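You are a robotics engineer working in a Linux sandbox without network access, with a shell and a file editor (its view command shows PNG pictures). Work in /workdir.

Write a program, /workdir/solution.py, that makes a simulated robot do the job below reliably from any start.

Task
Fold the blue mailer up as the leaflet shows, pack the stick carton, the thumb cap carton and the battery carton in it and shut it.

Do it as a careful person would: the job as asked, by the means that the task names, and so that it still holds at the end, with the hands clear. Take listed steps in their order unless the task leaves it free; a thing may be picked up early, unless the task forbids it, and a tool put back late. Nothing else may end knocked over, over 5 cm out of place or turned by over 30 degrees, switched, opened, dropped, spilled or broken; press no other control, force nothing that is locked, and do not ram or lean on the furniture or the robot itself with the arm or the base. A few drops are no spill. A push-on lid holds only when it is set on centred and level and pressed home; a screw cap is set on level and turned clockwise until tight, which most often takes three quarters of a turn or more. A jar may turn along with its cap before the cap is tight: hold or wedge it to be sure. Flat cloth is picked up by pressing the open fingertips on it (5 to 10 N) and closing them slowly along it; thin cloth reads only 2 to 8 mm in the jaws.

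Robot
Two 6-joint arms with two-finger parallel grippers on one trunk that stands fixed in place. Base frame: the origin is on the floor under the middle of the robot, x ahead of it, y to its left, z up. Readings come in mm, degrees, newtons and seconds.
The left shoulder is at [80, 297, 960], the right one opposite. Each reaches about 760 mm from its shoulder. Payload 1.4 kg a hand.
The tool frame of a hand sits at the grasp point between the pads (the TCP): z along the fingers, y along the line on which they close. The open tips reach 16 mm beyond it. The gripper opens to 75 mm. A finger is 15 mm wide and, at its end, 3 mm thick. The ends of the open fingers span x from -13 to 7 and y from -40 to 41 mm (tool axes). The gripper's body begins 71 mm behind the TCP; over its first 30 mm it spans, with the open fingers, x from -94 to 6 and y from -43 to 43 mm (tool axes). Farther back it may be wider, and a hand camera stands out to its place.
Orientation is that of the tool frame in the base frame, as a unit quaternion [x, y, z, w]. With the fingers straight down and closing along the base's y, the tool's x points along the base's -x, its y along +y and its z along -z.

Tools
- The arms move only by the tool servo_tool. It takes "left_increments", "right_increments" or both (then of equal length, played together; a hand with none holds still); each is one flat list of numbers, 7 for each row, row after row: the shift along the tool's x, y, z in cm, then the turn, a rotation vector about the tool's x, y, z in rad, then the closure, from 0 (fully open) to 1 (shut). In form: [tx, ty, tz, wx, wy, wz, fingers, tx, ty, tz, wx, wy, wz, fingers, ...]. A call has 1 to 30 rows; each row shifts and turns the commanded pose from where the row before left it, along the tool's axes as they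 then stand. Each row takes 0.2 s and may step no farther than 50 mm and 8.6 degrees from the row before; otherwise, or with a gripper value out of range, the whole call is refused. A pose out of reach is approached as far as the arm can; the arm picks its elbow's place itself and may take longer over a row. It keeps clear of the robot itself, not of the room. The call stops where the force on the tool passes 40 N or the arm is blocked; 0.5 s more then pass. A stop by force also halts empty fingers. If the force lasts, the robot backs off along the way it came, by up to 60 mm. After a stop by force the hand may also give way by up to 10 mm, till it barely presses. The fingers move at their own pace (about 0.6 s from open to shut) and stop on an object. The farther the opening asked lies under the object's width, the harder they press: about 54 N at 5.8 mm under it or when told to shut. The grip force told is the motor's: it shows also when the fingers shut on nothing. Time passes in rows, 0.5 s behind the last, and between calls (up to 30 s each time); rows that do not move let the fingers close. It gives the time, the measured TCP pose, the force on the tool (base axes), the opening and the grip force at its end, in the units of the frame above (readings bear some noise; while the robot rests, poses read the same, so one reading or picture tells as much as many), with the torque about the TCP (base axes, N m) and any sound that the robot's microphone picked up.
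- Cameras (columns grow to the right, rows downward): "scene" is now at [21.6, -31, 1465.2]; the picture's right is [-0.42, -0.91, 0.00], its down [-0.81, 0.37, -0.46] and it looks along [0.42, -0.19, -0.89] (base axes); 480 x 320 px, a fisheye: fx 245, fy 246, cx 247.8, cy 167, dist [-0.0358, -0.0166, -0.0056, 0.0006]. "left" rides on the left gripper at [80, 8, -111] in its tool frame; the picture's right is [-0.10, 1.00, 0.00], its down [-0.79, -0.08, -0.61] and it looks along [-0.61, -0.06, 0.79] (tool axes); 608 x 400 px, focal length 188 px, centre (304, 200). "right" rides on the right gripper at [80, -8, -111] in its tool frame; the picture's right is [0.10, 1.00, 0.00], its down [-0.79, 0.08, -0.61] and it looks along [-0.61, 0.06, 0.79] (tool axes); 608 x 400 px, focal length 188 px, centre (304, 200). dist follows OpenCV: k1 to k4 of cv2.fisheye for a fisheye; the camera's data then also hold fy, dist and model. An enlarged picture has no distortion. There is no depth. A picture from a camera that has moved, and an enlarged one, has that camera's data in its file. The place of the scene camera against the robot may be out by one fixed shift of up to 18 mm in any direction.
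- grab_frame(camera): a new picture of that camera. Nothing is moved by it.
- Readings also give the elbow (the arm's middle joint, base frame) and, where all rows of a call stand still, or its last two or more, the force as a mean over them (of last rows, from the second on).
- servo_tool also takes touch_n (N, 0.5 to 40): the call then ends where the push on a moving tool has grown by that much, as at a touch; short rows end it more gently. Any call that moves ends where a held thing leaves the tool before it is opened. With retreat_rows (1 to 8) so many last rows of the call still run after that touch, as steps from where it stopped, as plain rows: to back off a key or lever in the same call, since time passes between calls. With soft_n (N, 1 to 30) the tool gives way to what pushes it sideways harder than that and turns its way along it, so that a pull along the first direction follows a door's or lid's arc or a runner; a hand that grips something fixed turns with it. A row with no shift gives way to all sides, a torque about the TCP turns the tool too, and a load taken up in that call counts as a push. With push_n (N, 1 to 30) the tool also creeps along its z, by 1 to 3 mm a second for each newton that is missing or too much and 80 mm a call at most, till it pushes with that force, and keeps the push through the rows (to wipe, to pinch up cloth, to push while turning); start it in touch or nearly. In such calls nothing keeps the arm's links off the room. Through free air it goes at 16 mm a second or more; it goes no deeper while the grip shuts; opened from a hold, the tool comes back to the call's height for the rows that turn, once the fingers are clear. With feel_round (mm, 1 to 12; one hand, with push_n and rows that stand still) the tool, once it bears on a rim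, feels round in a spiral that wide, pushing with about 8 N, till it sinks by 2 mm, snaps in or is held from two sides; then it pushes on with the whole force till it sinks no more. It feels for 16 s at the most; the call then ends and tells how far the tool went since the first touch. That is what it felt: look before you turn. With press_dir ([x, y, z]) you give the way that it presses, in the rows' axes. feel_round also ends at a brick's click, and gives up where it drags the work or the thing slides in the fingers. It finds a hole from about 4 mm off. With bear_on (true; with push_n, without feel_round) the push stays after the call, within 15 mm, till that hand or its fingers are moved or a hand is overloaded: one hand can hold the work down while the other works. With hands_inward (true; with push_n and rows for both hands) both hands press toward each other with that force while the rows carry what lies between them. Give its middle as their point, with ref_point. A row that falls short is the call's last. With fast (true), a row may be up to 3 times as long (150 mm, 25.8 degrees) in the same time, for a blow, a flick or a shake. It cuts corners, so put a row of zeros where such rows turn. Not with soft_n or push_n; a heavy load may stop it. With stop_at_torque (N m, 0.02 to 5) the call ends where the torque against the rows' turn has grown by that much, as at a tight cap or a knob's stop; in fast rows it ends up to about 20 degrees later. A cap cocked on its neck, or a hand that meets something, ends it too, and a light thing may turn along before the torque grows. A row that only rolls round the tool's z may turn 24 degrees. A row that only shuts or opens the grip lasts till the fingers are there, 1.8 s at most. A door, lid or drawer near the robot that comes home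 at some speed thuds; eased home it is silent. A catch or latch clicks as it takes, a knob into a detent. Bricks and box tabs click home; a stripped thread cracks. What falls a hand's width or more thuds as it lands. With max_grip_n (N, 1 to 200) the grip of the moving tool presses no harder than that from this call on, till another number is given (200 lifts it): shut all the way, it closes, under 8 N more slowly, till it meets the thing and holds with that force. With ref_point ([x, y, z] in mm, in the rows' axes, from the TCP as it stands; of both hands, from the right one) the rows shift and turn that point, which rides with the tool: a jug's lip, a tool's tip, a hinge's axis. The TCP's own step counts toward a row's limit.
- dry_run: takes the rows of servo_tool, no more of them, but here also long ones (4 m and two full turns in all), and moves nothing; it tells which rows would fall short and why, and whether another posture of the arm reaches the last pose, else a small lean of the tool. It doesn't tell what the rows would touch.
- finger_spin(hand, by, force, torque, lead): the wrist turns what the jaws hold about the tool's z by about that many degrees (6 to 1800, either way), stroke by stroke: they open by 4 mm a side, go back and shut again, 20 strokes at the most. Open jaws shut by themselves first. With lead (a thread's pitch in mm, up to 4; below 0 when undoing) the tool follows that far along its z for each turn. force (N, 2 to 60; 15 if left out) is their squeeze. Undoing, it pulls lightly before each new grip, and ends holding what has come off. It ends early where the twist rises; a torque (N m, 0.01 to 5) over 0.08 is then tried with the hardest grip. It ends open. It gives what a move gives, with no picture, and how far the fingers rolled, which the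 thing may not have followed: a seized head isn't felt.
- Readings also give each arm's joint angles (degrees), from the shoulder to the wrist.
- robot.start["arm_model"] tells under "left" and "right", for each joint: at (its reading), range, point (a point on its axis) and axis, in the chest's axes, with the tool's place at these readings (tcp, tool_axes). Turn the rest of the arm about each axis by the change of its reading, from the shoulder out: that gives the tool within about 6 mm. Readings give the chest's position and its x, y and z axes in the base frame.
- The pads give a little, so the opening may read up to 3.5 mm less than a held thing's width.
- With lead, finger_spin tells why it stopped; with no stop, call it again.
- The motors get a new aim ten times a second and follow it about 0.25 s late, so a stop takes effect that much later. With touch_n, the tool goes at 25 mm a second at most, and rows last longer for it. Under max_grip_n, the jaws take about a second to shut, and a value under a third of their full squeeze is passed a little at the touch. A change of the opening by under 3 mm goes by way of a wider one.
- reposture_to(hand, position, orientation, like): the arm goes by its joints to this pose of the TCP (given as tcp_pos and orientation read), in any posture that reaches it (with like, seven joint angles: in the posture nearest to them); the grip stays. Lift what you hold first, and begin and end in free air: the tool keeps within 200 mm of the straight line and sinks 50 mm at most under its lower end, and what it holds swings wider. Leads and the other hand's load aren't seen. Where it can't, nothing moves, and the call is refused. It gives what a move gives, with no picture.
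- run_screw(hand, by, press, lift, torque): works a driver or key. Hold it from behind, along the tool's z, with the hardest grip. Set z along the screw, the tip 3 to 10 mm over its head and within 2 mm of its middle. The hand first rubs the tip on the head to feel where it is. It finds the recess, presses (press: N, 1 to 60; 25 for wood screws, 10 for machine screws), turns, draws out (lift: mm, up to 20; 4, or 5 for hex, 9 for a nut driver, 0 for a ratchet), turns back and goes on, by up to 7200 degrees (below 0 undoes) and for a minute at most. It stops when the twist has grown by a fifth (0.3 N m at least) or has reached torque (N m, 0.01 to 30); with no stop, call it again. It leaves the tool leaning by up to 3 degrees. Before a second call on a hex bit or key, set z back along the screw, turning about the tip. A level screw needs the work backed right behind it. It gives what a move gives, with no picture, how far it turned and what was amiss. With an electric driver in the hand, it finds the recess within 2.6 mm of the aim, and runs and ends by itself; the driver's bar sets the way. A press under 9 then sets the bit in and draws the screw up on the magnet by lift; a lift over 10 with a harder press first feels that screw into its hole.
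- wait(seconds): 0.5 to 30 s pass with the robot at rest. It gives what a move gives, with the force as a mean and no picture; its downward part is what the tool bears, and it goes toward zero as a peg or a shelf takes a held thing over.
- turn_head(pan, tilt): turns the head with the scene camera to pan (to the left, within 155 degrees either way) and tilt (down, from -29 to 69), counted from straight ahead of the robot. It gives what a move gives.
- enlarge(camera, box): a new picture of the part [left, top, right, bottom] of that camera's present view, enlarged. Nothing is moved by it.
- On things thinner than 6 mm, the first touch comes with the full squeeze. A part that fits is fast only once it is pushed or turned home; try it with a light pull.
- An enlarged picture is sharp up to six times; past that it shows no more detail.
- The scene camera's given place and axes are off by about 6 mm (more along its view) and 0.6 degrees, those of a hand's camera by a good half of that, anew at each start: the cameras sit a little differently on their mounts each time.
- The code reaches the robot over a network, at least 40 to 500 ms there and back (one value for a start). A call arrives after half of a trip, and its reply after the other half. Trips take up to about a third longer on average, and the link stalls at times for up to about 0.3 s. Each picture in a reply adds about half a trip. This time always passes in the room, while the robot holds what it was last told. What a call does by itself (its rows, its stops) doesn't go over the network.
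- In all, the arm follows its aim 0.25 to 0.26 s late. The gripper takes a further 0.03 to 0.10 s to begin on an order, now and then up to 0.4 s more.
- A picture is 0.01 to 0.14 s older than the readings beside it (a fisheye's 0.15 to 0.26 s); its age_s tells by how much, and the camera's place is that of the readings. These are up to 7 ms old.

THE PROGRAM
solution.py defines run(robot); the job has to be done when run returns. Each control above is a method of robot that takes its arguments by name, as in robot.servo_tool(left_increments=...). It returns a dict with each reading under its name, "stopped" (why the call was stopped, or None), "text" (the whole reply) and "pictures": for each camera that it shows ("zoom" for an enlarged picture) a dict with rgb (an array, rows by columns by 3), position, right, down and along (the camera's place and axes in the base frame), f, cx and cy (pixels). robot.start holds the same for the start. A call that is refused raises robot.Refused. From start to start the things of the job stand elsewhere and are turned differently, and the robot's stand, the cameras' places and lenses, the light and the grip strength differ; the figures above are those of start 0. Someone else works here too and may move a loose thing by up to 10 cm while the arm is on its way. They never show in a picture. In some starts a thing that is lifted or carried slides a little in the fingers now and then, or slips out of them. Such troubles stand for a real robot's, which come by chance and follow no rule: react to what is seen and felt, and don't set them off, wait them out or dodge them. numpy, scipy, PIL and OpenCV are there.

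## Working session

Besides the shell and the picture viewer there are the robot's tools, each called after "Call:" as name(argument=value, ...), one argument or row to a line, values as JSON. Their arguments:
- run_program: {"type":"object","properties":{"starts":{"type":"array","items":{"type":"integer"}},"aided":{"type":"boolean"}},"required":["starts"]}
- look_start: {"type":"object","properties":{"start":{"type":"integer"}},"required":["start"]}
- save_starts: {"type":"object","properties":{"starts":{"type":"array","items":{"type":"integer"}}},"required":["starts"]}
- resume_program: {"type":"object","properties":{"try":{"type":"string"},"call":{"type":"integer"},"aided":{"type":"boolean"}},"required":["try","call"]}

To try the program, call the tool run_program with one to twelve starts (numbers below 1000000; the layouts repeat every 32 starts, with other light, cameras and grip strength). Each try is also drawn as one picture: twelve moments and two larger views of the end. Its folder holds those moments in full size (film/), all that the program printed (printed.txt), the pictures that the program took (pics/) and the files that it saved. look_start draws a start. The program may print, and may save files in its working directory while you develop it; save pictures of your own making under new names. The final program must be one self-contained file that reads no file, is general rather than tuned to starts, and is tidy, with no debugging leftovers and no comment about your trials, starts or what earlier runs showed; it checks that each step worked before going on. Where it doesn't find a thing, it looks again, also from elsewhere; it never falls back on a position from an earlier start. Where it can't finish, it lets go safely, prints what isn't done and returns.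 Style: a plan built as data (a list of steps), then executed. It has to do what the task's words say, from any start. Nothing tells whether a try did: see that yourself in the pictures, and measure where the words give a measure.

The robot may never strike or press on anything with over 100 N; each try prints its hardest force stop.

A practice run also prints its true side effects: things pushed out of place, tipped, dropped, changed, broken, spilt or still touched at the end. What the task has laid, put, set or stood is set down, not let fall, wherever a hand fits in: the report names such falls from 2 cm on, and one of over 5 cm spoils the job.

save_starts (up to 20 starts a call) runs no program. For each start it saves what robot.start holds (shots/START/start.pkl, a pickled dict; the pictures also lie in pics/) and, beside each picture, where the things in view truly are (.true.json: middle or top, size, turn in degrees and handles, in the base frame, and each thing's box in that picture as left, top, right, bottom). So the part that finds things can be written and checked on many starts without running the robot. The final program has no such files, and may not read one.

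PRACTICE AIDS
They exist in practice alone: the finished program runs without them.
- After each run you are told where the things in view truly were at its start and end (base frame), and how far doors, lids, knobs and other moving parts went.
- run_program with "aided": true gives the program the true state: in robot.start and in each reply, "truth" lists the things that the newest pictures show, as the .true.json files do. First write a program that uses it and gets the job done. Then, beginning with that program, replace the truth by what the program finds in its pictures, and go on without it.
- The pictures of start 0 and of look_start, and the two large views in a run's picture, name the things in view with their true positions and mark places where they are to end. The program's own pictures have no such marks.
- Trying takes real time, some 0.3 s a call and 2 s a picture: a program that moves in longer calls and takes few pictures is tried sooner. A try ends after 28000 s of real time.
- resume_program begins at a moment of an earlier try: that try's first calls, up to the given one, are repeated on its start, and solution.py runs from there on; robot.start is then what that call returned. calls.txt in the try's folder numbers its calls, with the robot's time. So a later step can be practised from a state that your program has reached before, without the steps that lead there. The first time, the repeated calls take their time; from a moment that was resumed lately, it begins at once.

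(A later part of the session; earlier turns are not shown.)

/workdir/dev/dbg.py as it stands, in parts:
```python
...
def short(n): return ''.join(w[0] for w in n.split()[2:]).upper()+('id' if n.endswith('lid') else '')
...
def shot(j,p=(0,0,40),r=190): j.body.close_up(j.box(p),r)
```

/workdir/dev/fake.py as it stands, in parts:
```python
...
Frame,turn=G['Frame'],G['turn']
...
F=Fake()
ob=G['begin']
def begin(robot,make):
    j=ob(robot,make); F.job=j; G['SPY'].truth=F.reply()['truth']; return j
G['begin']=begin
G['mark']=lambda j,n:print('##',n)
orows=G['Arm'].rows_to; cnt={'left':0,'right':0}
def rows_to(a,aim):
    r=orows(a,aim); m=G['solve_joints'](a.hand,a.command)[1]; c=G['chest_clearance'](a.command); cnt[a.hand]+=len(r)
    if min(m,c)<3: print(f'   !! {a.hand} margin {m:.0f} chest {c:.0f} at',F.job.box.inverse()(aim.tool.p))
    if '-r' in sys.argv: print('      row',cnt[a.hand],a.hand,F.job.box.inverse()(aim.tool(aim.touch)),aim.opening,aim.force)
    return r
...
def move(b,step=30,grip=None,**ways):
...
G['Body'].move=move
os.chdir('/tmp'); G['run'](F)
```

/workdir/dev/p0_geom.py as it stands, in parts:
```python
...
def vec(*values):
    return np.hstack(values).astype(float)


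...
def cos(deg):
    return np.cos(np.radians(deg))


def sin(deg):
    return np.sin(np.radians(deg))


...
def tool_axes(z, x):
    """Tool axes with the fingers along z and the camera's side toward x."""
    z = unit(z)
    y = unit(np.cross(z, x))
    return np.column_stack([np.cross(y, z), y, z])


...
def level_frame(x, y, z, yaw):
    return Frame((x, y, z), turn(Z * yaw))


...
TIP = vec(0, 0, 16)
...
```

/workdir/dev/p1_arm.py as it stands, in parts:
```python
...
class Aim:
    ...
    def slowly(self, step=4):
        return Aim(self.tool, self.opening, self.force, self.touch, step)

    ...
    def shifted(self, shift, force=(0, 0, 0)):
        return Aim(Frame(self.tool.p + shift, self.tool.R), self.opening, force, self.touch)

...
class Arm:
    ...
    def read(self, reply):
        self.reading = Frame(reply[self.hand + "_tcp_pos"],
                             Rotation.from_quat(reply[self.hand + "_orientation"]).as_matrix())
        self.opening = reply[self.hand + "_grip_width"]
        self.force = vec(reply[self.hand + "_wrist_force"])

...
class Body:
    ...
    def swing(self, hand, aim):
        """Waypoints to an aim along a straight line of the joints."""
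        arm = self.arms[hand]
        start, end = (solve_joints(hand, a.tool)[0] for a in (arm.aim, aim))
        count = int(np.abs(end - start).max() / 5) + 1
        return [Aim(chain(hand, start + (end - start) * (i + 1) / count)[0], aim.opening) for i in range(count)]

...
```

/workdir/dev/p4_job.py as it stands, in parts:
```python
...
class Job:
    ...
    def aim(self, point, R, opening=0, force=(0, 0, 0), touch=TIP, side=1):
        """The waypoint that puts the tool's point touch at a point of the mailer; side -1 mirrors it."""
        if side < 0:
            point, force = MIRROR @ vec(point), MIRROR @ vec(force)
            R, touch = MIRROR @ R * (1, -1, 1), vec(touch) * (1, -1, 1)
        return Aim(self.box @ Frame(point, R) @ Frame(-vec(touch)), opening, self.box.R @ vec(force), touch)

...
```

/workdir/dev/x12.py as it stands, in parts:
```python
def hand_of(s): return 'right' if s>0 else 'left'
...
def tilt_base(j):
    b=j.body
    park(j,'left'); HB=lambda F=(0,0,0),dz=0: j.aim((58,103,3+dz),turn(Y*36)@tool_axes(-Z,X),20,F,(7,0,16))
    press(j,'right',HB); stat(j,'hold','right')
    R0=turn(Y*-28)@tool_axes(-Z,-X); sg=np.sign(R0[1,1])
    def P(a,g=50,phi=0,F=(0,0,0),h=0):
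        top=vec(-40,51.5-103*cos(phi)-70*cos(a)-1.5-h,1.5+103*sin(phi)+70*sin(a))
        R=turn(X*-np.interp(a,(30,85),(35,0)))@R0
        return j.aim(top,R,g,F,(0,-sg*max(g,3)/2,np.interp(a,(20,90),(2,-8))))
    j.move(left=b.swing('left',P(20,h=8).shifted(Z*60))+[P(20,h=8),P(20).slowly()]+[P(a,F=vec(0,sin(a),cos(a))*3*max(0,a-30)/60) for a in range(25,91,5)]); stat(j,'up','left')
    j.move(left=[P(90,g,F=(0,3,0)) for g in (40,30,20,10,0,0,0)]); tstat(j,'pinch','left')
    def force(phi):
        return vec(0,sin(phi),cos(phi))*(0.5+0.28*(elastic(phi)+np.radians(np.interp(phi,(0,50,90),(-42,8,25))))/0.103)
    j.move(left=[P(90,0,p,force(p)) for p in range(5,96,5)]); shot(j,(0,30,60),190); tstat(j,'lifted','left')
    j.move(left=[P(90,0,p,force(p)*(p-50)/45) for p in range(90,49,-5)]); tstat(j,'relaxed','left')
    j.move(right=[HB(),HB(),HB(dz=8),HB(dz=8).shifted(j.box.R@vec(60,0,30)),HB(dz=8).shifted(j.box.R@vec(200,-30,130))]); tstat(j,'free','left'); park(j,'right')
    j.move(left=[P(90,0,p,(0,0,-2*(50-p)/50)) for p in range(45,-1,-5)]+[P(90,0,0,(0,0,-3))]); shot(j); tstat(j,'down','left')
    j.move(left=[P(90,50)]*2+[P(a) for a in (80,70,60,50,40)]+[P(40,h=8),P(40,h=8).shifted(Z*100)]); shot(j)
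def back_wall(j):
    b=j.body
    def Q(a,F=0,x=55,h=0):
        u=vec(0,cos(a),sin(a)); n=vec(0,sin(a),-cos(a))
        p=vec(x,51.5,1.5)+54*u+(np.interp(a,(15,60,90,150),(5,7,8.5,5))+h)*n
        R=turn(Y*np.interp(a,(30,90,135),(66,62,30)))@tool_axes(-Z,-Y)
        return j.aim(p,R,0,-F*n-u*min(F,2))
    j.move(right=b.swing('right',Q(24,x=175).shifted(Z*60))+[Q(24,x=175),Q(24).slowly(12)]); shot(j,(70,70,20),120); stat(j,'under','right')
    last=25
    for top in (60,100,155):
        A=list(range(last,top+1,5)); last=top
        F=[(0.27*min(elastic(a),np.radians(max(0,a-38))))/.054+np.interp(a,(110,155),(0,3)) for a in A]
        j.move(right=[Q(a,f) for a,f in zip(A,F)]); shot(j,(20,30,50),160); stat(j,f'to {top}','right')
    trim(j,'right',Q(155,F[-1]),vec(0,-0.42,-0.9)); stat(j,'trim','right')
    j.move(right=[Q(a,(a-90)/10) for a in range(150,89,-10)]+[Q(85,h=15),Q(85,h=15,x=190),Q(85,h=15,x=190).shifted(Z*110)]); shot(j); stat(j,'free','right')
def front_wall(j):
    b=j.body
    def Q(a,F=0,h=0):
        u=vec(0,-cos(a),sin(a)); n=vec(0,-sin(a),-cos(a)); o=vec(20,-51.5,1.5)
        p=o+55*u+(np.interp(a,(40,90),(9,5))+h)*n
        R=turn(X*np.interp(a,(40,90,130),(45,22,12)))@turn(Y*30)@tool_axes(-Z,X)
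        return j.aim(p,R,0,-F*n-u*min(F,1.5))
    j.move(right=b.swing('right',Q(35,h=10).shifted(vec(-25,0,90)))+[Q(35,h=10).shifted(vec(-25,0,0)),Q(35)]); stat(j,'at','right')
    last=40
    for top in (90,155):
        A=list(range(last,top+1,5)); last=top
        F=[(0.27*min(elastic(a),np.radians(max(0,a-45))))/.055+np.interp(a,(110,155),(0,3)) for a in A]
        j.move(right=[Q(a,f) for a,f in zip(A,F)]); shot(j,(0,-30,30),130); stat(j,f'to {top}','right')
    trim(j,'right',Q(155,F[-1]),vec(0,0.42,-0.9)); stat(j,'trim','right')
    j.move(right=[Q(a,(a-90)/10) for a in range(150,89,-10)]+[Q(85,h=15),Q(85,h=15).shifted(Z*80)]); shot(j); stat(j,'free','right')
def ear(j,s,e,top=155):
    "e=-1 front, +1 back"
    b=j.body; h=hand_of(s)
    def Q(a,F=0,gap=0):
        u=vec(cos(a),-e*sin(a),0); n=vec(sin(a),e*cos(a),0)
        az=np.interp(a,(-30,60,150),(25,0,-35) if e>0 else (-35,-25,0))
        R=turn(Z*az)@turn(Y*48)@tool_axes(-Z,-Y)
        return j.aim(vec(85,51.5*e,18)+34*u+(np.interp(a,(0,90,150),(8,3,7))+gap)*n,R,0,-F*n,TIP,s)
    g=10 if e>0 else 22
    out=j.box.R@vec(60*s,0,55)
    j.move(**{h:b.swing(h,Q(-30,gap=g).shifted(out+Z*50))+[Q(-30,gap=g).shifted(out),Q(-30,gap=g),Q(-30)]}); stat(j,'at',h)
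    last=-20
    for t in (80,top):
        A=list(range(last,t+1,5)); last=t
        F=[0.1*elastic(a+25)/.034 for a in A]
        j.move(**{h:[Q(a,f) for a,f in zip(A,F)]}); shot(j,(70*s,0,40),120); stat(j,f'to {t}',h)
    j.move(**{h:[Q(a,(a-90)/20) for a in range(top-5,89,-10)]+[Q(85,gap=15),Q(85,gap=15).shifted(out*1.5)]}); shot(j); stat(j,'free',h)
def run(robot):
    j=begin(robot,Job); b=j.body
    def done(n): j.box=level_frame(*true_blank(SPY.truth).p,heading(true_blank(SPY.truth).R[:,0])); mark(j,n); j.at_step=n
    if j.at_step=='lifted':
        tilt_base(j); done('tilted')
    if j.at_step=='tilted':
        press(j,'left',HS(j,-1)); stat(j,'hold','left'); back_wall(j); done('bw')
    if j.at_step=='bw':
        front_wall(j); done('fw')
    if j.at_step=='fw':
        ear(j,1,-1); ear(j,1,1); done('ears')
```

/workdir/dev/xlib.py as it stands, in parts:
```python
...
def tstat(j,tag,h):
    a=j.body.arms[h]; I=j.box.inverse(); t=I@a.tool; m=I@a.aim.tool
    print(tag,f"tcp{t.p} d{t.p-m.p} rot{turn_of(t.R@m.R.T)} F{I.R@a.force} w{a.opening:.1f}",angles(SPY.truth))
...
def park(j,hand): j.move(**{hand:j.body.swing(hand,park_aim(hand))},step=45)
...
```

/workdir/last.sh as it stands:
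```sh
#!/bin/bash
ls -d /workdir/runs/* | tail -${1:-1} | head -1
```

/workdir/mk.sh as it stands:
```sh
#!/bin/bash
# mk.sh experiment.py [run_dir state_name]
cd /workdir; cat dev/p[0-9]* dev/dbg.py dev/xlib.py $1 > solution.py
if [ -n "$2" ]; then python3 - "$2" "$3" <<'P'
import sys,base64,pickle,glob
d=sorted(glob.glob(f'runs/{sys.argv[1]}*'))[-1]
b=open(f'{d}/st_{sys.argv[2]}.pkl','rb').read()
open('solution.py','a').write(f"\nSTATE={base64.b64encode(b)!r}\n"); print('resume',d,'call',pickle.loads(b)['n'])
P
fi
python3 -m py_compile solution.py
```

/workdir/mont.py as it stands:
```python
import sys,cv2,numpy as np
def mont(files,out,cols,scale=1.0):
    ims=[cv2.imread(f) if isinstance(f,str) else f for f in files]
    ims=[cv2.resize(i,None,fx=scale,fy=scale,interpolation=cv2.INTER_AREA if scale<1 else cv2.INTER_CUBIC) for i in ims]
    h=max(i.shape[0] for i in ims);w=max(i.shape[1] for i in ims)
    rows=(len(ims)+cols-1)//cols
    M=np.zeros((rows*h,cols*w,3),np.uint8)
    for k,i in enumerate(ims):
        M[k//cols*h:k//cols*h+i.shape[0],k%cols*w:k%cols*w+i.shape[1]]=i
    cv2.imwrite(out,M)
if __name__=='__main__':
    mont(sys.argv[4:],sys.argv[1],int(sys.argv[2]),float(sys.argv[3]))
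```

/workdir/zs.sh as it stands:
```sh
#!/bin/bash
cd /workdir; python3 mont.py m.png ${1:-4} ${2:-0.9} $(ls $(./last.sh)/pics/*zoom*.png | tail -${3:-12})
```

```bash
cd /workdir; sed -i "s/F.job.box.inverse()(aim.tool.p))$/F.job.box.inverse()(aim.tool.p),'q',G['solve_joints'](a.hand,a.command)[0].round())/" dev/fake.py; python3 dev/fake.py | grep -E '!!|##' | awk 'NR%3==0'
```

```text
   !! right margin 3 chest 262 at [188.5  86.7  84.9] q [ 4. 82. 31. 76. 22. -7.]
   !! right margin 0 chest 264 at [189.6 103.   25. ] q [ 4. 96. 16. 77. 22. -7.]
   !! right margin 1 chest 273 at [153.6 103.   25. ] q [ 8. 91. 23. 65. 21.  3.]
   !! right margin -8 chest 271 at [204.2  79.4 170.7] q [ 2. 78. 16. 96. 26. -9.]
   !! right margin 25 chest -2 at [  24.5 -142.    94.8] q [ 70.  13. 150. -34. 106. -45.]
   !! right margin 24 chest -37 at [  24.5 -142.    27.3] q [ 70.  33. 151. -55. 106. -45.]
## fw
   !! right margin -5 chest 246 at [183.5  25.7 120.6] q [ 10.  72.  34.  93.  44. -23.]
   !! right margin -16 chest 249 at [179.3  40.  109.2] q [ 11.  82.  16. 104.  45. -28.]
   !! right margin -8 chest 247 at [156.2  89.1  65.4] q [ 13.  87.  16.  96.  43. -25.]
   !! right margin -2 chest 243 at [121.2  80.5  28.7] q [ 16.  91.  16.  90.  42. -20.]
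   !! right margin 0 chest 248 at [128.3  69.2  28.7] q [ 15.  90.  16.  86.  41. -14.]
   !! right margin 1 chest 250 at [131.   59.4  28.7] q [15. 85. 25. 78. 40. -9.]
```

```bash
cd /workdir; python3 - <<'E'
s=open('dev/fake.py').read()
s=s.replace("j=ob(robot,make); F.job=j;","j=ob(robot,make); F.job=j\n    if 'BOX' in os.environ: x,y,w=eval(os.environ['BOX']); j.box=G['level_frame'](x,y,740,w-90)\n    if 'AT' in os.environ: j.at_step=os.environ['AT']\n    pass;")
s=s.replace("G['mark']=lambda j,n:print('##',n)","""LOW={}
def mark(j,n): print('##',n,{k:round(v) for k,v in LOW.items()}); LOW.clear()
G['mark']=mark""")
s=s.replace("    if min(m,c)<3:","    for k,v in((a.hand[0]+'m',m),(a.hand[0]+'c',c)): LOW[k]=min(LOW.get(k,99),v)\n    if min(m,c)<3:")
open('dev/fake.py','w').write(s)
s=open('dev/x12.py').read()
s=s.replace("""p=o+55*u+(np.interp(a,(40,90),(9,5))+h)*n
        R=turn(X*np.interp(a,(40,90,130),(45,22,12)))@turn(Y*30)@tool_axes(-Z,X)""","""p=o+55*u+(4.5+h)*n if a>=85 else o+70*u+vec(0,-7-h,-14)
        R=turn(X*np.interp(a,(40,80,130),(8,18,8)))@turn(Y*28)@tool_axes(-Z,X)""")
s=s.replace("Q(35,h=10).shifted(vec(-25,0,90)))+[Q(35,h=10).shifted(vec(-25,0,0)),Q(35)]","Q(35,h=8).shifted(Z*90))+[Q(35,h=8),Q(35)]")
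s=s.replace("(25,0,-35) if e>0","(-5,-10,-35) if e>0").replace("turn(Y*48)@tool_axes(-Z,-Y)","turn(Y*50)@tool_axes(-Z,-Y)")
s=s.replace("out=j.box.R@vec(60*s,0,55)","out=j.box.R@vec(50*s,-5,35)").replace("shifted(out+Z*50)","shifted(out+j.box.R@vec(20*s,-20,25))")
s=s.replace("Q(85,h=15,x=190).shifted(Z*110)","Q(85,h=15,x=190).shifted(j.box.R@vec(20,-100,70))").replace("Q(24,x=175).shifted(Z*60)","Q(24,x=175).shifted(j.box.R@vec(10,-30,60))")
open('dev/x12.py','w').write(s)
E
./mk.sh dev/x12.py 032 lifted; for B in 380,55,0 390,55,-8 370,55,0 380,20,0 380,90,0; do echo $B; BOX=$B python3 dev/fake.py | grep -E '##|arms'; done
```

```text
resume runs/032_start11 call 52
380,55,0
## tilted {'lm': 12, 'lc': 85, 'rm': 15, 'rc': 99}
## bw {'lm': 27, 'lc': 99, 'rm': 18, 'rc': 96}
## fw {'rm': 26, 'rc': 13}
## ears {'rm': 2, 'rc': -31}
390,55,-8
## tilted {'lm': 12, 'lc': 99, 'rm': 15, 'rc': 99}
## bw {'lm': 16, 'lc': 99, 'rm': 17, 'rc': 73}
## fw {'rm': 26, 'rc': 19}
## ears {'rm': -3, 'rc': -41}
370,55,0
## tilted {'lm': 12, 'lc': 75, 'rm': 15, 'rc': 99}
## bw {'lm': 28, 'lc': 99, 'rm': 18, 'rc': 86}
## fw {'rm': 26, 'rc': 2}
## ears {'rm': 0, 'rc': -42}
380,20,0
## tilted {'lm': 12, 'lc': 86, 'rm': 15, 'rc': 99}
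## bw {'lm': 28, 'lc': 99, 'rm': 17, 'rc': 97}
## fw {'rm': 27, 'rc': 13}
## ears {'rm': 3, 'rc': -31}
380,90,0
## tilted {'lm': 12, 'lc': 85, 'rm': 15, 'rc': 99}
## bw {'lm': 24, 'lc': 99, 'rm': 17, 'rc': 96}
## fw {'rm': 26, 'rc': 12}
## ears {'rm': 4, 'rc': -32}
```

```bash
cd /workdir; python3 - <<'E'
s=open('dev/x12.py').read()
s=s.replace("def run(robot):",'''def front_ear(j,s,top=155):
    b=j.body; h=hand_of(s)
    def P(a,g=0,dz=0):
        R=turn(Z*a)@turn(Y*-np.interp(a,(30,90,150),(0,14,5)))@tool_axes(-Z,-X)
        return j.aim(vec(85,-51.5,48+dz)+turn(Z*a)@X*26,R,g,(0,0,0),TIP,s)
    j.move(**{h:b.swing(h,P(28,70,70))+[P(28,70,25),P(28,70).slowly(8)]+[P(28,g) for g in(50,30,15,0,0,0)]}); tstat(j,'pinch',h)
    j.move(**{h:[P(a) for a in range(30,top+1,5)]}); shot(j,(70*s,0,40),120); tstat(j,'top',h)
    j.move(**{h:[P(a) for a in range(top,89,-5)]+[P(90,20)]*2+[P(90,20,60)]}); shot(j); tstat(j,'free',h)
def run(robot):''').replace("ear(j,1,-1); ear(j,1,1)","front_ear(j,1); ear(j,1,1)")
s=s.replace("""park(j,'right')
    j.move(left=[P(90,0,p,(0,0,-2""","""park(j,'right')
    j.box=level_frame(385,57,740,-90)
    j.move(left=[P(90,0,p,(0,0,-2""")
open('dev/x12.py','w').write(s)
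E
./mk.sh dev/x12.py 032 lifted; python3 dev/fake.py | grep -E '##|!!'
```

```text
resume runs/032_start11 call 52
## tilted {'lm': 12, 'lc': 99, 'rm': 9, 'rc': 99}
## bw {'lm': 26, 'lc': 99, 'rm': 17, 'rc': 99}
## fw {'rm': 26, 'rc': 18}
## ears {'rm': 18, 'rc': 62}
```

Call:
resume_program(
  try="032_start11",
  call=52,
  aided=true,
)

```text
start 11: the program ran to its end; ended at 257 s after 46 calls; force stops 0; side effects: spares box left side is still touched; picture: runs/041_start11/film.png
truly, at the start (base frame, mm): blue mailer middle [407.0, 59.0, 741.0], turned -83.0 degrees; stick carton middle [381.0, -243.0, 748.0], turned 163.0 degrees; blue mailer inside top [411.0, 59.0, 743.0], turned -83.0 degrees; thumb cap carton middle [583.0, -174.0, 748.0], turned 2.0 degrees; battery carton middle [354.0, -139.0, 748.0], turned -106.0 degrees; blue mailer front wall middle [321.0, 48.0, 741.0], turned to 0.0 degrees (shut 90.0, open 0.0); blue mailer right front ear middle [336.0, -59.0, 741.0], turned to -0.0 degrees (shut 90.0, open 0.0); blue mailer left front ear middle [308.0, 155.0, 741.0], turned to -0.0 degrees (shut 90.0, open 0.0); blue mailer right inner wall middle [432.0, -140.0, 741.0], turned to -0.0 degrees (shut 90.0, open 0.0); blue mailer right wall top middle [428.0, -103.0, 741.0], turned to -0.0 degrees (shut 90.0, open 0.0); blue mailer right outer wall middle [423.0, -64.0, 741.0], turned to -0.0 degrees (shut 90.0, open 0.0); blue mailer left outer wall middle [391.0, 182.0, 741.0], turned to -0.0 degrees (shut 90.0, open 0.0); blue mailer left wall top middle [386.0, 220.0, 741.0], turned to -0.0 degrees (shut 90.0, open 0.0); blue mailer back wall middle [493.0, 70.0, 741.0], turned to -0.0 degrees (shut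 90.0, open 0.0); blue mailer right back ear middle [505.0, -37.0, 741.0], turned to 0.0 degrees (shut 90.0, open 0.0); blue mailer left inner wall middle [381.0, 258.0, 741.0], turned to -0.0 degrees (shut 90.0, open 0.0)
truly, at the end (base frame, mm): blue mailer middle [404.0, 57.0, 742.0], turned -82.0 degrees; stick carton middle [381.0, -243.0, 748.0], turned 163.0 degrees; blue mailer inside top [408.0, 57.0, 743.0], turned -82.0 degrees; thumb cap carton middle [589.0, -157.0, 748.0], turned 1.0 degrees; battery carton middle [354.0, -139.0, 748.0], turned -106.0 degrees; blue mailer left wall top middle [381.0, 218.0, 741.0], turned to 1.4 degrees (shut 90.0, open 0.0); blue mailer left outer wall middle [387.0, 179.0, 741.0], turned to -0.1 degrees (shut 90.0, open 0.0); blue mailer left inner wall middle [376.0, 255.0, 742.0], turned to 0.0 degrees (shut 90.0, open 0.0); blue mailer right inner wall middle [433.0, -142.0, 742.0], turned to -0.0 degrees (shut 90.0, open 0.0); blue mailer right wall top middle [427.0, -105.0, 742.0], turned to -0.0 degrees (shut 90.0, open 0.0); blue mailer left front ear middle [305.0, 151.0, 749.0], turned to 0.1 degrees (shut 90.0, open 0.0); blue mailer left back ear middle [474.0, 175.0, 742.0], turned to 0.2 degrees (shut 90.0, open 0.0); blue mailer right outer wall middle [422.0, -66.0, 742.0], turned to 0.0 degrees (shut 90.0, open 0.0); blue mailer right back ear middle [504.0, -38.0, 742.0], turned to 0.2 degrees (shut 90.0, open 0.0); blue mailer right front ear middle [336.0, -62.0, 749.0], turned to 0.2 degrees (shut 90.0, open 0.0); yellow lead middle [401.0, 374.0, 743.0]
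truly, parts that move: blue mailer front wall turns from 90 (shut) to 0 (open) degrees: 0 at the start, 0 to 31.4 on the way, 13 at the end; blue mailer right front ear turns from 90 (shut) to 0 (open) degrees: -0 at the start, -0 to 0.3 on the way, 0.2 at the end; blue mailer left front ear turns from 90 (shut) to 0 (open) degrees: -0 at the start, -0 to 0.1 on the way, 0.1 at the end; blue mailer right inner wall turns from 90 (shut) to 0 (open) degrees: -0 at the start, -0 to -0 on the way, -0 at the end; blue mailer right wall top turns from 90 (shut) to 0 (open) degrees: -0 at the start, -0 to -0 on the way, -0 at the end; blue mailer right outer wall turns from 90 (shut) to 0 (open) degrees: -0 at the start, -0 to 0.1 on the way, 0 at the end; blue mailer left outer wall turns from 90 (shut) to 0 (open) degrees: -0 at the start, -0.1 to -0 on the way, -0.1 at the end; blue mailer left wall top turns from 90 (shut) to 0 (open) degrees: -0 at the start, -0 to 1.4 on the way, 1.4 at the end
 d[-1.5  1.3 -0.7] rot[0.2 0.1 0.1] F[1.3 3.  0. ] w0.0 M(407,57,742) -82 t0 FW=13
free tcp[-37.8 -13.7 142.7] d[-1.5  1.  -0.7] rot[0.2 0.1 0.1] F[0.  1.5 0.3] w0.0 M(407,57,742) -82 t0 FW=13
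down tcp[-41.4 -57.4  57.2] d[-5.2 -5.9 -7.2] rot[-0.9  1.1  0.3] F[-1.5 -1.   1.2] w0.0 M(407,57,742) -82 t0 FW=13
## tilted call 67 M(404,57,742) -82 t0 FW=13
hold tip[-146.4   -4.4    3.1] aim[-142.7    0.     5.9] F[-1.8 -5.1 27.3] w60 M(404,57,742) -82 t0 FW=13 LWT=1
under tip[54.7 99.  15.3] aim[ 55.  103.   18.5] F[ 0.7  0.  -1.2] w0 M(404,57,742) -82 t0 LWT=1
to 60 tip[52.5 74.5 35.5] aim[55.  84.6 44.8] F[ 1.5  7.5 -2.4] w0 M(404,57,742) -82 t0 LWT=1
to 100 tip[54.8 29.3 35.8] aim[55.  49.9 56.1] F[ 0.1  4.1 -1.3] w0 M(404,57,742) -82 t0 FW=13 LWT=1
to 155 tip[ 70.8 -16.9   4.8] aim[55.   4.7 28.9] F[0.9 4.  3.5] w0 M(404,57,741) -82 t0 FW=13 LWT=1
   miss -30.7
trim tip[ 70.8 -16.9   4.8] aim[55.   4.7 28.9] F[0.9 4.  3.5] w0 M(404,57,741) -82 t0 FW=13 LWT=1
free tip[209.  -20.1 122.1] aim[210.  -20.6 123.3] F[ 2.   3.8 -1.6] w0 M(404,57,742) -82 t0 FW=13 LWT=1
## bw call 78 M(404,57,742) -82 t0 FW=13 LWT=1
at tip[  21.8 -117.6   26.5] aim[  20.  -115.8   27.7] F[ 1.6 -2.3  0.1] w0 M(404,57,742) -82 t0 FW=13 LWT=1
to 90 tip[ 24.7 -37.5  61.5] aim[ 20.  -56.   56.5] F[ 1.7 -2.8  0.9] w0 M(404,57,742) -82 t0 FW=13 LWT=1
to 155 tip[41.3 -9.4  5.8] aim[20.  -3.6 28.8] F[ 1.9 -4.5  2.5] w0 M(404,57,742) -82 t0 FW=13 LWT=1
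   miss -18.3
trim tip[41.3 -9.4  5.8] aim[20.  -3.6 28.8] F[ 1.9 -4.5  2.5] w0 M(404,57,742) -82 t0 FW=13 LWT=1
free tip[ 21.7 -75.4 134.2] aim[ 20.  -75.7 134.6] F[ 0.6  0.4 -1.6] w0 M(404,57,742) -82 t0 FW=13 LWT=1
## fw call 85 M(404,57,742) -82 t0 FW=13 LWT=1
pinch tcp[108.  -39.3  62.6] d[ 0.  -0.1 -1.4] rot[-0.1 -0.4 -0.3] F[-0.8 -0.6  1.1] w0.0 M(404,57,742) -82 t0 FW=13 LWT=1
top tcp[ 62.7 -39.9  63.9] d[ 0.   1.2 -0.1] rot[-0.1  0.1  0.1] F[-0.9  1.2  1. ] w0.0 M(404,57,742) -82 t0 FW=13 LWT=1
free tcp[ 85.  -30.4 123.1] d[-0.  -1.1 -0.4] rot[-0.2 -0.2 -0.1] F[-0.3  0.7 -1.9] w20.1 M(404,57,742) -82 t0 FW=13 LWT=1
at tip[111.6  72.2  13.3] aim[110.4  75.4  18. ] F[ 0.3  4.8 -2.5] w0 M(404,57,742) -82 t0 LWT=1
to 80 tip[86.7 11.7 19.9] aim[94.4 18.6 18. ] F[ 0.9  2.2 -1.3] w0 M(404,57,742) -82 t0 LWT=1
to 155 tip[57.9 49.  31. ] aim[57.1 30.8 18. ] F[ 0.5 -1.5  0.4] w0 M(404,57,742) -82 t0 LWT=1
free tip[182.7  11.3  69. ] aim[181.2  11.7  70.5] F[ 0.  -2.  -0.6] w0 M(404,57,742) -82 t0 LWT=1
## ears call 98 M(404,57,742) -82 t0 LWT=1
```

```bash
cd /workdir; ./zs.sh 6 0.62 18
```

```text
(no output)
```

View /workdir/m.png

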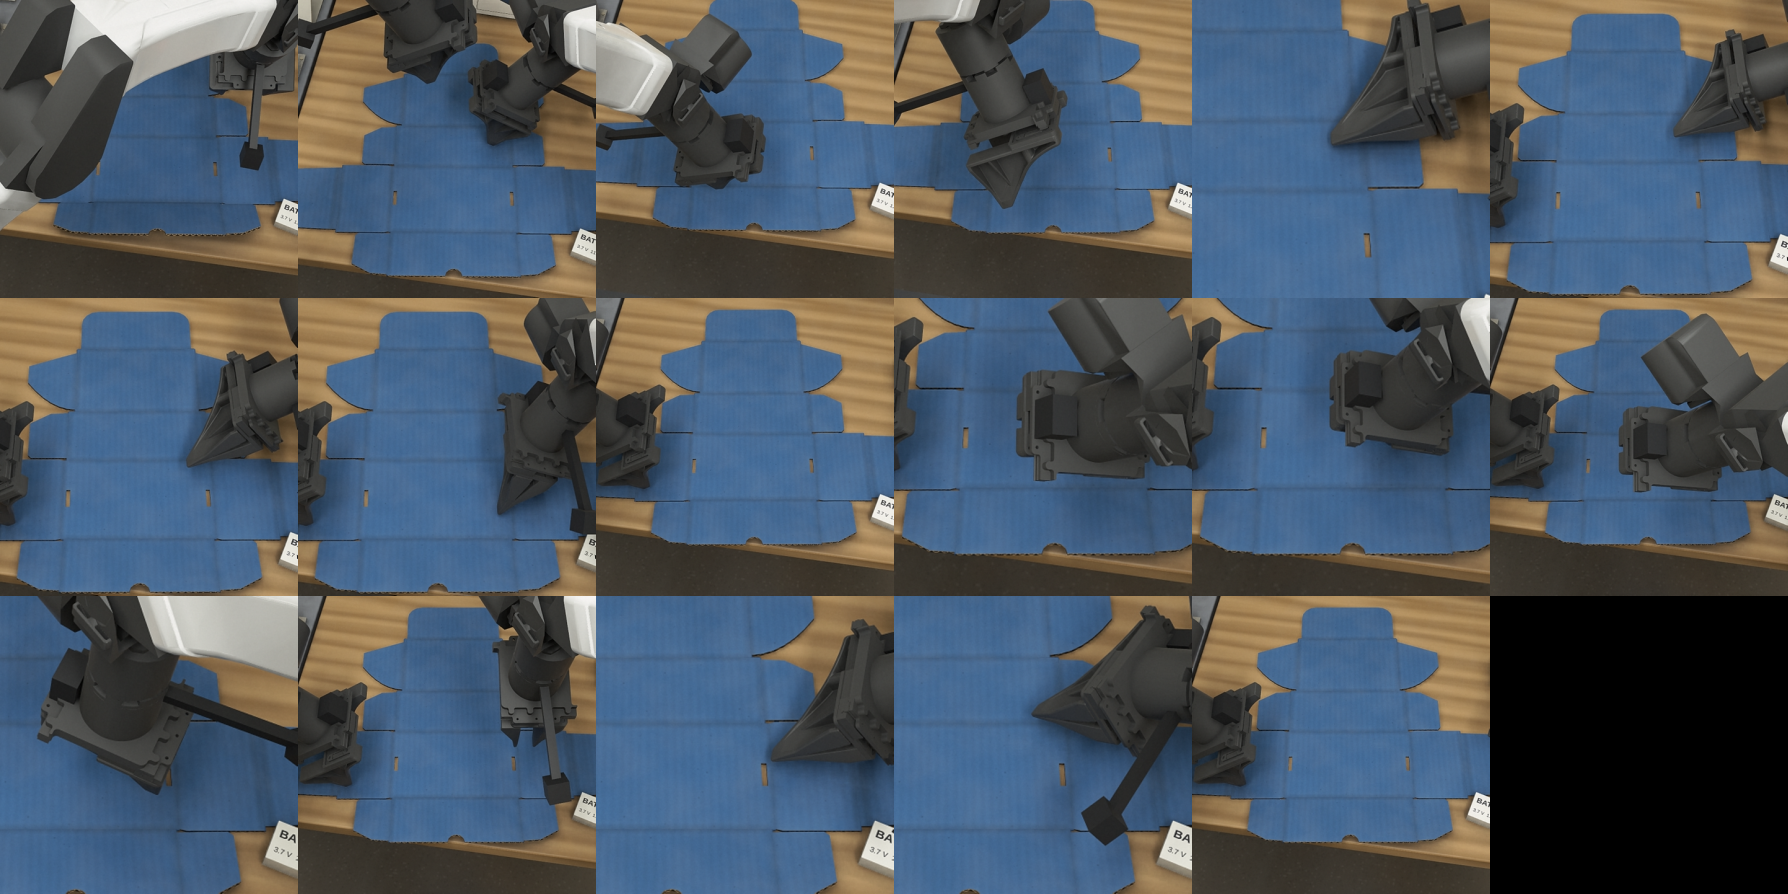

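```bash
cd /workdir; head -8 runs/041_start11/printed.txt; ls runs | tail -2; cat dev/x12.py | sed -n 10,28p
```

```text
hold tip[55.7 96.9 -0.1] aim[ 52.3 103.    7.1] F[ 1.2 -2.2 23. ] w20 M(407,57,742) -82 t0 
up tip[-27.1 -12.6  55. ] aim[-28.7 -28.   50.3] F[-2.2 -1.9  0.5] w50 M(407,57,742) -82 t0 FW=13
pinch tcp[-34.1 -34.7  69.6] d[ 2.1 16.8  5.1] rot[ 3.5 -0.4  0.3] F[ 1.1  2.7 -0.7] w0.0 M(407,57,742) -82 t0 FW=13
lifted tcp[-38.2  79.3 170.9] d[-2.  18.9  3.8] rot[ 4.2 -0.2  0. ] F[-1.9 -4.  -1.5] w0.0 M(407,57,742) -82 t0 
relaxed tcp[-37.7 -13.4 142.7] d[-1.5  1.3 -0.7] rot[0.2 0.1 0.1] F[1.3 3.  0. ] w0.0 M(407,57,742) -82 t0 FW=13
free tcp[-37.8 -13.7 142.7] d[-1.5  1.  -0.7] rot[0.2 0.1 0.1] F[0.  1.5 0.3] w0.0 M(407,57,742) -82 t0 FW=13
down tcp[-41.4 -57.4  57.2] d[-5.2 -5.9 -7.2] rot[-0.9  1.1  0.3] F[-1.5 -1.   1.2] w0.0 M(407,57,742) -82 t0 FW=13
## tilted call 67 M(404,57,742) -82 t0 FW=13
040_start11
041_start11
        add=min(most,add+0.15*miss); j.move(**{hand:[A.shifted(0,A.force+j.box.R@way*add)]})
def tilt_base(j):
    b=j.body
    park(j,'left'); HB=lambda F=(0,0,0),dz=0: j.aim((58,103,3+dz),turn(Y*36)@tool_axes(-Z,X),20,F,(7,0,16))
    press(j,'right',HB); stat(j,'hold','right')
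    R0=turn(Y*-28)@tool_axes(-Z,-X); sg=np.sign(R0[1,1])
    def P(a,g=50,phi=0,F=(0,0,0),h=0):
        top=vec(-40,51.5-103*cos(phi)-70*cos(a)-1.5-h,1.5+103*sin(phi)+70*sin(a))
        R=turn(X*-np.interp(a,(30,85),(35,0)))@R0
        return j.aim(top,R,g,F,(0,-sg*max(g,3)/2,np.interp(a,(20,90),(2,-8))))
    j.move(left=b.swing('left',P(20,h=8).shifted(Z*60))+[P(20,h=8),P(20).slowly()]+[P(a,F=vec(0,sin(a),cos(a))*3*max(0,a-30)/60) for a in range(25,91,5)]); stat(j,'up','left')
    j.move(left=[P(90,g,F=(0,3,0)) for g in (40,30,20,10,0,0,0)]); tstat(j,'pinch','left')
    def force(phi):
        return vec(0,sin(phi),cos(phi))*(0.5+0.28*(elastic(phi)+np.radians(np.interp(phi,(0,50,90),(-42,8,25))))/0.103)
    j.move(left=[P(90,0,p,force(p)) for p in range(5,96,5)]); shot(j,(0,30,60),190); tstat(j,'lifted','left')
    j.move(left=[P(90,0,p,force(p)*(p-50)/45) for p in range(90,49,-5)]); tstat(j,'relaxed','left')
    j.move(right=[HB(),HB(),HB(dz=8),HB(dz=8).shifted(j.box.R@vec(60,0,30)),HB(dz=8).shifted(j.box.R@vec(200,-30,130))]); tstat(j,'free','left'); park(j,'right')
    j.box=level_frame(385,57,740,-90)
    j.move(left=[P(90,0,p,(0,0,-2*(50-p)/50)) for p in range(45,-1,-5)]+[P(90,0,0,(0,0,-3))]); shot(j); tstat(j,'down','left')
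```

```bash
cd /workdir; python3 - <<'E'
s=open('dev/x12.py').read()
s=s.replace("""        R=turn(X*-np.interp(a,(30,85),(35,0)))@R0
        return j.aim(top,R,g,F,(0,-sg*max(g,3)/2,np.interp(a,(20,90),(2,-8))))""","""        return j.aim(top,R0,g,F,(0,-sg*max(g,3)/2,-6))""")
s=s.replace("def P(a,g=50,phi","def P(a,g=56,phi").replace("[P(a,F=vec(0,sin(a),cos(a))*3*max(0,a-30)/60) for a in range(25,91,5)]","[P(25,F=(0,2,0)),P(28,F=(0,4,0))]+[P(a,F=(0,4,0)) for a in range(30,91,4)]")
s=s.replace("P(20,h=8)","P(24,h=10)").replace("P(20).slowly()","P(24).slowly()")
s=s.replace("tstat(j,'pinch','left')\n    def force","tstat(j,'pinch','left'); assert b.arms['left'].opening>1 or FAKE\n    def force")
s=s.replace("done('tilted')","done('tilted'); need('BW',15)").replace("done('bw')","done('bw'); need('BW',70)").replace("done('fw')","done('fw'); need('FW',70)")
open('dev/x12.py','w').write(s)
open('dev/dbg.py','a').write('''FAKE=False
def need(n,lo):
    v=[t['now'] for t in SPY.truth if 'now' in t and short(t['name'])==n]
    assert FAKE or not v or v[0]>lo,(n,v)
''')
s=open('dev/fake.py').read()
s=s.replace("os.chdir('/tmp')","G['FAKE']=True; os.chdir('/tmp')")
open('dev/fake.py','w').write(s)
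E
./mk.sh dev/x12.py 032 lifted; python3 dev/fake.py | grep -E '##|!!'
```

```text
resume runs/032_start11 call 52
## tilted {'lm': 12, 'lc': 78, 'rm': 9, 'rc': 99}
## bw {'lm': 34, 'lc': 99, 'rm': 17, 'rc': 99}
## fw {'rm': 26, 'rc': 18}
## ears {'rm': 18, 'rc': 62}
```

Call:
resume_program(
  try="032_start11",
  call=52,
  aided=true,
)

```text
start 11: the program crashed; ended at 216 s after 36 calls; force stops 0; side effects: spares box front is still touched; picture: runs/042_start11/film.png
truly, at the start (base frame, mm): blue mailer middle [407.0, 59.0, 741.0], turned -83.0 degrees; stick carton middle [381.0, -243.0, 748.0], turned 163.0 degrees; blue mailer inside top [411.0, 59.0, 743.0], turned -83.0 degrees; thumb cap carton middle [583.0, -174.0, 748.0], turned 2.0 degrees; battery carton middle [354.0, -139.0, 748.0], turned -106.0 degrees; blue mailer front wall middle [321.0, 48.0, 741.0], turned to 0.0 degrees (shut 90.0, open 0.0); blue mailer right front ear middle [336.0, -59.0, 741.0], turned to -0.0 degrees (shut 90.0, open 0.0); blue mailer left front ear middle [308.0, 155.0, 741.0], turned to -0.0 degrees (shut 90.0, open 0.0); blue mailer right inner wall middle [432.0, -140.0, 741.0], turned to -0.0 degrees (shut 90.0, open 0.0); blue mailer right wall top middle [428.0, -103.0, 741.0], turned to -0.0 degrees (shut 90.0, open 0.0); blue mailer right outer wall middle [423.0, -64.0, 741.0], turned to -0.0 degrees (shut 90.0, open 0.0); blue mailer left outer wall middle [391.0, 182.0, 741.0], turned to -0.0 degrees (shut 90.0, open 0.0); blue mailer left wall top middle [386.0, 220.0, 741.0], turned to -0.0 degrees (shut 90.0, open 0.0); blue mailer back wall middle [493.0, 70.0, 741.0], turned to -0.0 degrees (shut 90.0, open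 0.0); blue mailer right back ear middle [505.0, -37.0, 741.0], turned to 0.0 degrees (shut 90.0, open 0.0); blue mailer left inner wall middle [381.0, 258.0, 741.0], turned to -0.0 degrees (shut 90.0, open 0.0)
truly, at the end (base frame, mm): blue mailer middle [352.0, 40.0, 762.0], turned -141.0 degrees; blue mailer inside top [355.0, 37.0, 762.0], turned -141.0 degrees; thumb cap carton middle [581.0, -165.0, 748.0], turned 1.0 degrees; blue mailer front wall middle [310.0, 92.0, 811.0], turned to 34.7 degrees (shut 90.0, open 0.0); blue mailer right front ear middle [227.0, 23.0, 810.0], turned to -0.0 degrees (shut 90.0, open 0.0); blue mailer left front ear middle [395.0, 159.0, 811.0], turned to 1.4 degrees (shut 90.0, open 0.0); blue mailer left outer wall middle [448.0, 118.0, 762.0], turned to 0.0 degrees (shut 90.0, open 0.0); blue mailer left wall top middle [479.0, 143.0, 762.0], turned to 0.1 degrees (shut 90.0, open 0.0); blue mailer right outer wall middle [256.0, -38.0, 762.0], turned to -0.0 degrees (shut 90.0, open 0.0); blue mailer left inner wall middle [508.0, 167.0, 762.0], turned to -0.0 degrees (shut 90.0, open 0.0); yellow lead middle [401.0, 374.0, 743.0]; blue mailer right wall top middle [226.0, -62.0, 762.0], turned to 0.6 degrees (shut 90.0, open 0.0); blue mailer back wall middle [404.0, -24.0, 749.0], turned to 34.0 degrees (shut 90.0, open 0.0); blue mailer right inner wall middle [197.0, -87.0, 763.0], turned to 0.7 degrees (shut 90.0, open 0.0); blue mailer right back ear middle [319.0, -90.0, 749.0], turned to 1.2 degrees (shut 90.0, open 0.0); blue mailer left back ear middle [487.0, 45.0, 748.0], turned to -0.3 degrees (shut 90.0, open 0.0)
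truly, parts that move: blue mailer front wall turns from 90 (shut) to 0 (open) degrees: 0 at the start, 0 to 89.6 on the way, 34.7 at the end; blue mailer right front ear turns from 90 (shut) to 0 (open) degrees: -0 at the start, -0.6 to -0 on the way, -0 at the end; blue mailer left front ear turns from 90 (shut) to 0 (open) degrees: -0 at the start, -2 to 1.4 on the way, 1.4 at the end; blue mailer right inner wall turns from 90 (shut) to 0 (open) degrees: -0 at the start, -0 to 0.7 on the way, 0.7 at the end; blue mailer right wall top turns from 90 (shut) to 0 (open) degrees: -0 at the start, -0 to 1.1 on the way, 0.6 at the end; blue mailer right outer wall turns from 90 (shut) to 0 (open) degrees: -0 at the start, -0.4 to 3 on the way, -0 at the end; blue mailer left outer wall turns from 90 (shut) to 0 (open) degrees: -0 at the start, -0 to 2.8 on the way, 0 at the end; blue mailer left wall top turns from 90 (shut) to 0 (open) degrees: -0 at the start, -0 to 0.2 on the way, 0.1 at the end

free tip[209.5 -21.9 122.3] aim[210.  -20.6 123.3] F[ 2.4  4.2 -0.6] w0 M(355,48,763) -136 t24 FW=36 LFE=-1 RBE=1 RLW=1
## bw call 78 M(355,48,763) -136 t24 FW=36 LFE=-1 RBE=1 RLW=1
STOPPED ["right hand out of reach, approached as far as the arm can: row 24 (row 24: the arm would meet the robot's body; short by 10.0 mm and 0.0 degrees)"]
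at tip[  21.1 -124.1   58.4] aim[  21.1 -124.1   58.4] F[-0.2 -0.1  1.2] w0 M(338,56,764) -144 t25 FW=34 LFE=1 RWT=1
STOPPED ["right hand out of reach, approached as far as the arm can: row 1 (row 1: the arm would meet the robot's body; short by 37.0 mm and 1.0 degrees)"]
to 90 tip[  21.3 -124.1   58.4] aim[  21.3 -124.1   58.4] F[0.6 0.  1.5] w0 M(338,56,764) -144 t25 FW=34 LFE=1 RWT=1
STOPPED ["right hand out of reach, approached as far as the arm can: row 2 (row 2: the arm would meet the robot's body; short by 30.0 mm and 4.0 degrees)"]
to 155 tip[ 23.4 -92.7  51.1] aim[ 23.4 -92.7  51.1] F[-1.3 -1.9 -0.6] w0 M(352,40,762) -141 t23 BW=34 FW=35 LFE=1 RWT=1
   miss 57.5
STOPPED ["right hand out of reach, approached as far as the arm can: row 1 (row 1: the arm would meet the robot's body; short by 38.0 mm and 2.0 degrees)"]
   miss 57.4
STOPPED ["right hand out of reach, approached as far as the arm can: row 1 (row 1: the arm would meet the robot's body; short by 39.0 mm and 2.0 degrees)"]
   miss 57.4
STOPPED ["right hand out of reach, approached as far as the arm can: row 1 (row 1: the arm would meet the robot's body; short by 39.0 mm and 2.0 degrees)"]
trim tip[ 23.6 -92.5  51.1] aim[ 23.6 -92.5  51.1] F[-1.7 -1.2 -0.2] w0 M(352,40,762) -141 t23 BW=34 FW=35 LFE=1 RWT=1
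STOPPED ["right hand out of reach, approached as far as the arm can: row 1 (row 1: the arm would meet the robot's body; short by 37.0 mm and 1.0 degrees)"]
free tip[ 23.6 -92.5  51.1] aim[ 23.6 -92.5  51.1] F[-1.7 -1.7  0.5] w0 M(352,40,762) -141 t23 BW=34 FW=35 LFE=1 RWT=1
## fw call 88 M(352,40,762) -141 t23 BW=34 FW=35 LFE=1 RWT=1
Traceback (most recent call last):
  File "solution.py", line 761, in run
    front_wall(j); done('fw'); need('FW',70)
                               ~~~~^^^^^^^^^
  File "solution.py", line 578, in need
    assert FAKE or not v or v[0]>lo,(n,v)
           ^^^^^^^^^^^^^^^^^^^^^^^^
AssertionError: ('FW', [34.7])
```

```bash
cd /workdir; head -12 $(./last.sh)/printed.txt; ./zs.sh 6 0.62 18
```

```text
hold tip[55.3 96.7 -1.4] aim[ 52.3 103.    7.1] F[ 0.6  0.6 23.5] w20 M(407,57,742) -82 t0 
up tip[-28.8 -22.8  54.7] aim[-29.7 -25.   52.1] F[-1.5 -6.9  1.7] w56 M(407,57,743) -82 t1 BW=1 FW=89
pinch tcp[-36.2 -49.3  68.1] d[1.  2.2 1.9] rot[ 0.6 -0.1 -0.2] F[1.7 0.1 1. ] w2.7 M(407,57,742) -82 t1 BW=1 FW=90
lifted tcp[-36.2  54.8 169.3] d[ 1.  -5.7  0.4] rot[-1.1 -0.1 -0.4] F[ 1.8 -2.7 -0.2] w2.7 M(457,64,793) -83 t89 BW=89 FW=4 RLW=1 ROW=1
relaxed tcp[-35.1 -14.4 146.7] d[2.1 0.3 1.6] rot[ 0.4 -0.4 -0.6] F[1.  2.5 1.2] w2.7 M(426,60,782) -83 t51 BW=51 FW=39 RLW=1 ROW=1
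free tcp[-34.9 -15.1 146.4] d[ 2.3 -0.4  1.3] rot[ 0.2 -0.5 -0.7] F[0.5 0.9 0.8] w2.7 M(426,60,782) -82 t51 BW=50 FW=40 ROW=1
down tcp[-34.2 -46.   69.9] d[3.  5.5 3.7] rot[ 1.6 -1.2 -0. ] F[-1.9 -0.2  5.5] w2.7 M(395,55,746) -89 t2 BW=36 FW=87 LOW=2 RFE=-1 ROW=3
## tilted call 67 M(380,62,770) -82 t33 BW=33 FW=37 LOW=1 ROW=1 RWT=1
hold tip[-144.7   -1.6    1.9] aim[-142.7   -0.     5.9] F[-2.7 -0.1 24.8] w60 M(420,68,745) -101 t2 BW=33 FW=28 LFE=-2 LOW=2
under tip[ 59.3 105.7  17.9] aim[ 55.  103.   18.5] F[ 2.7  3.5 -1.2] w0 M(427,74,748) -97 t4 BW=56 FW=36 LFE=-2 LOW=2 Lid=-1 RBE=10 RLW=-1 ROW=2 RWT=1
to 60 tip[59.2 79.6 34.9] aim[55.  84.6 44.8] F[ 2.   3.7 -0.8] w0 M(418,71,756) -101 t13 BW=55 FW=44 LFE=-2 LOW=1 Lid=-1 RBE=3 RLW=-1 ROW=2 RWT=1
to 100 tip[62.4 38.4 39.2] aim[55.  49.9 56.1] F[2.8 3.9 0.1] w0 M(394,62,765) -112 t18 BW=52 FW=48 LFE=-1 LOW=3 Lid=-1 RBE=1 RWT=1
```

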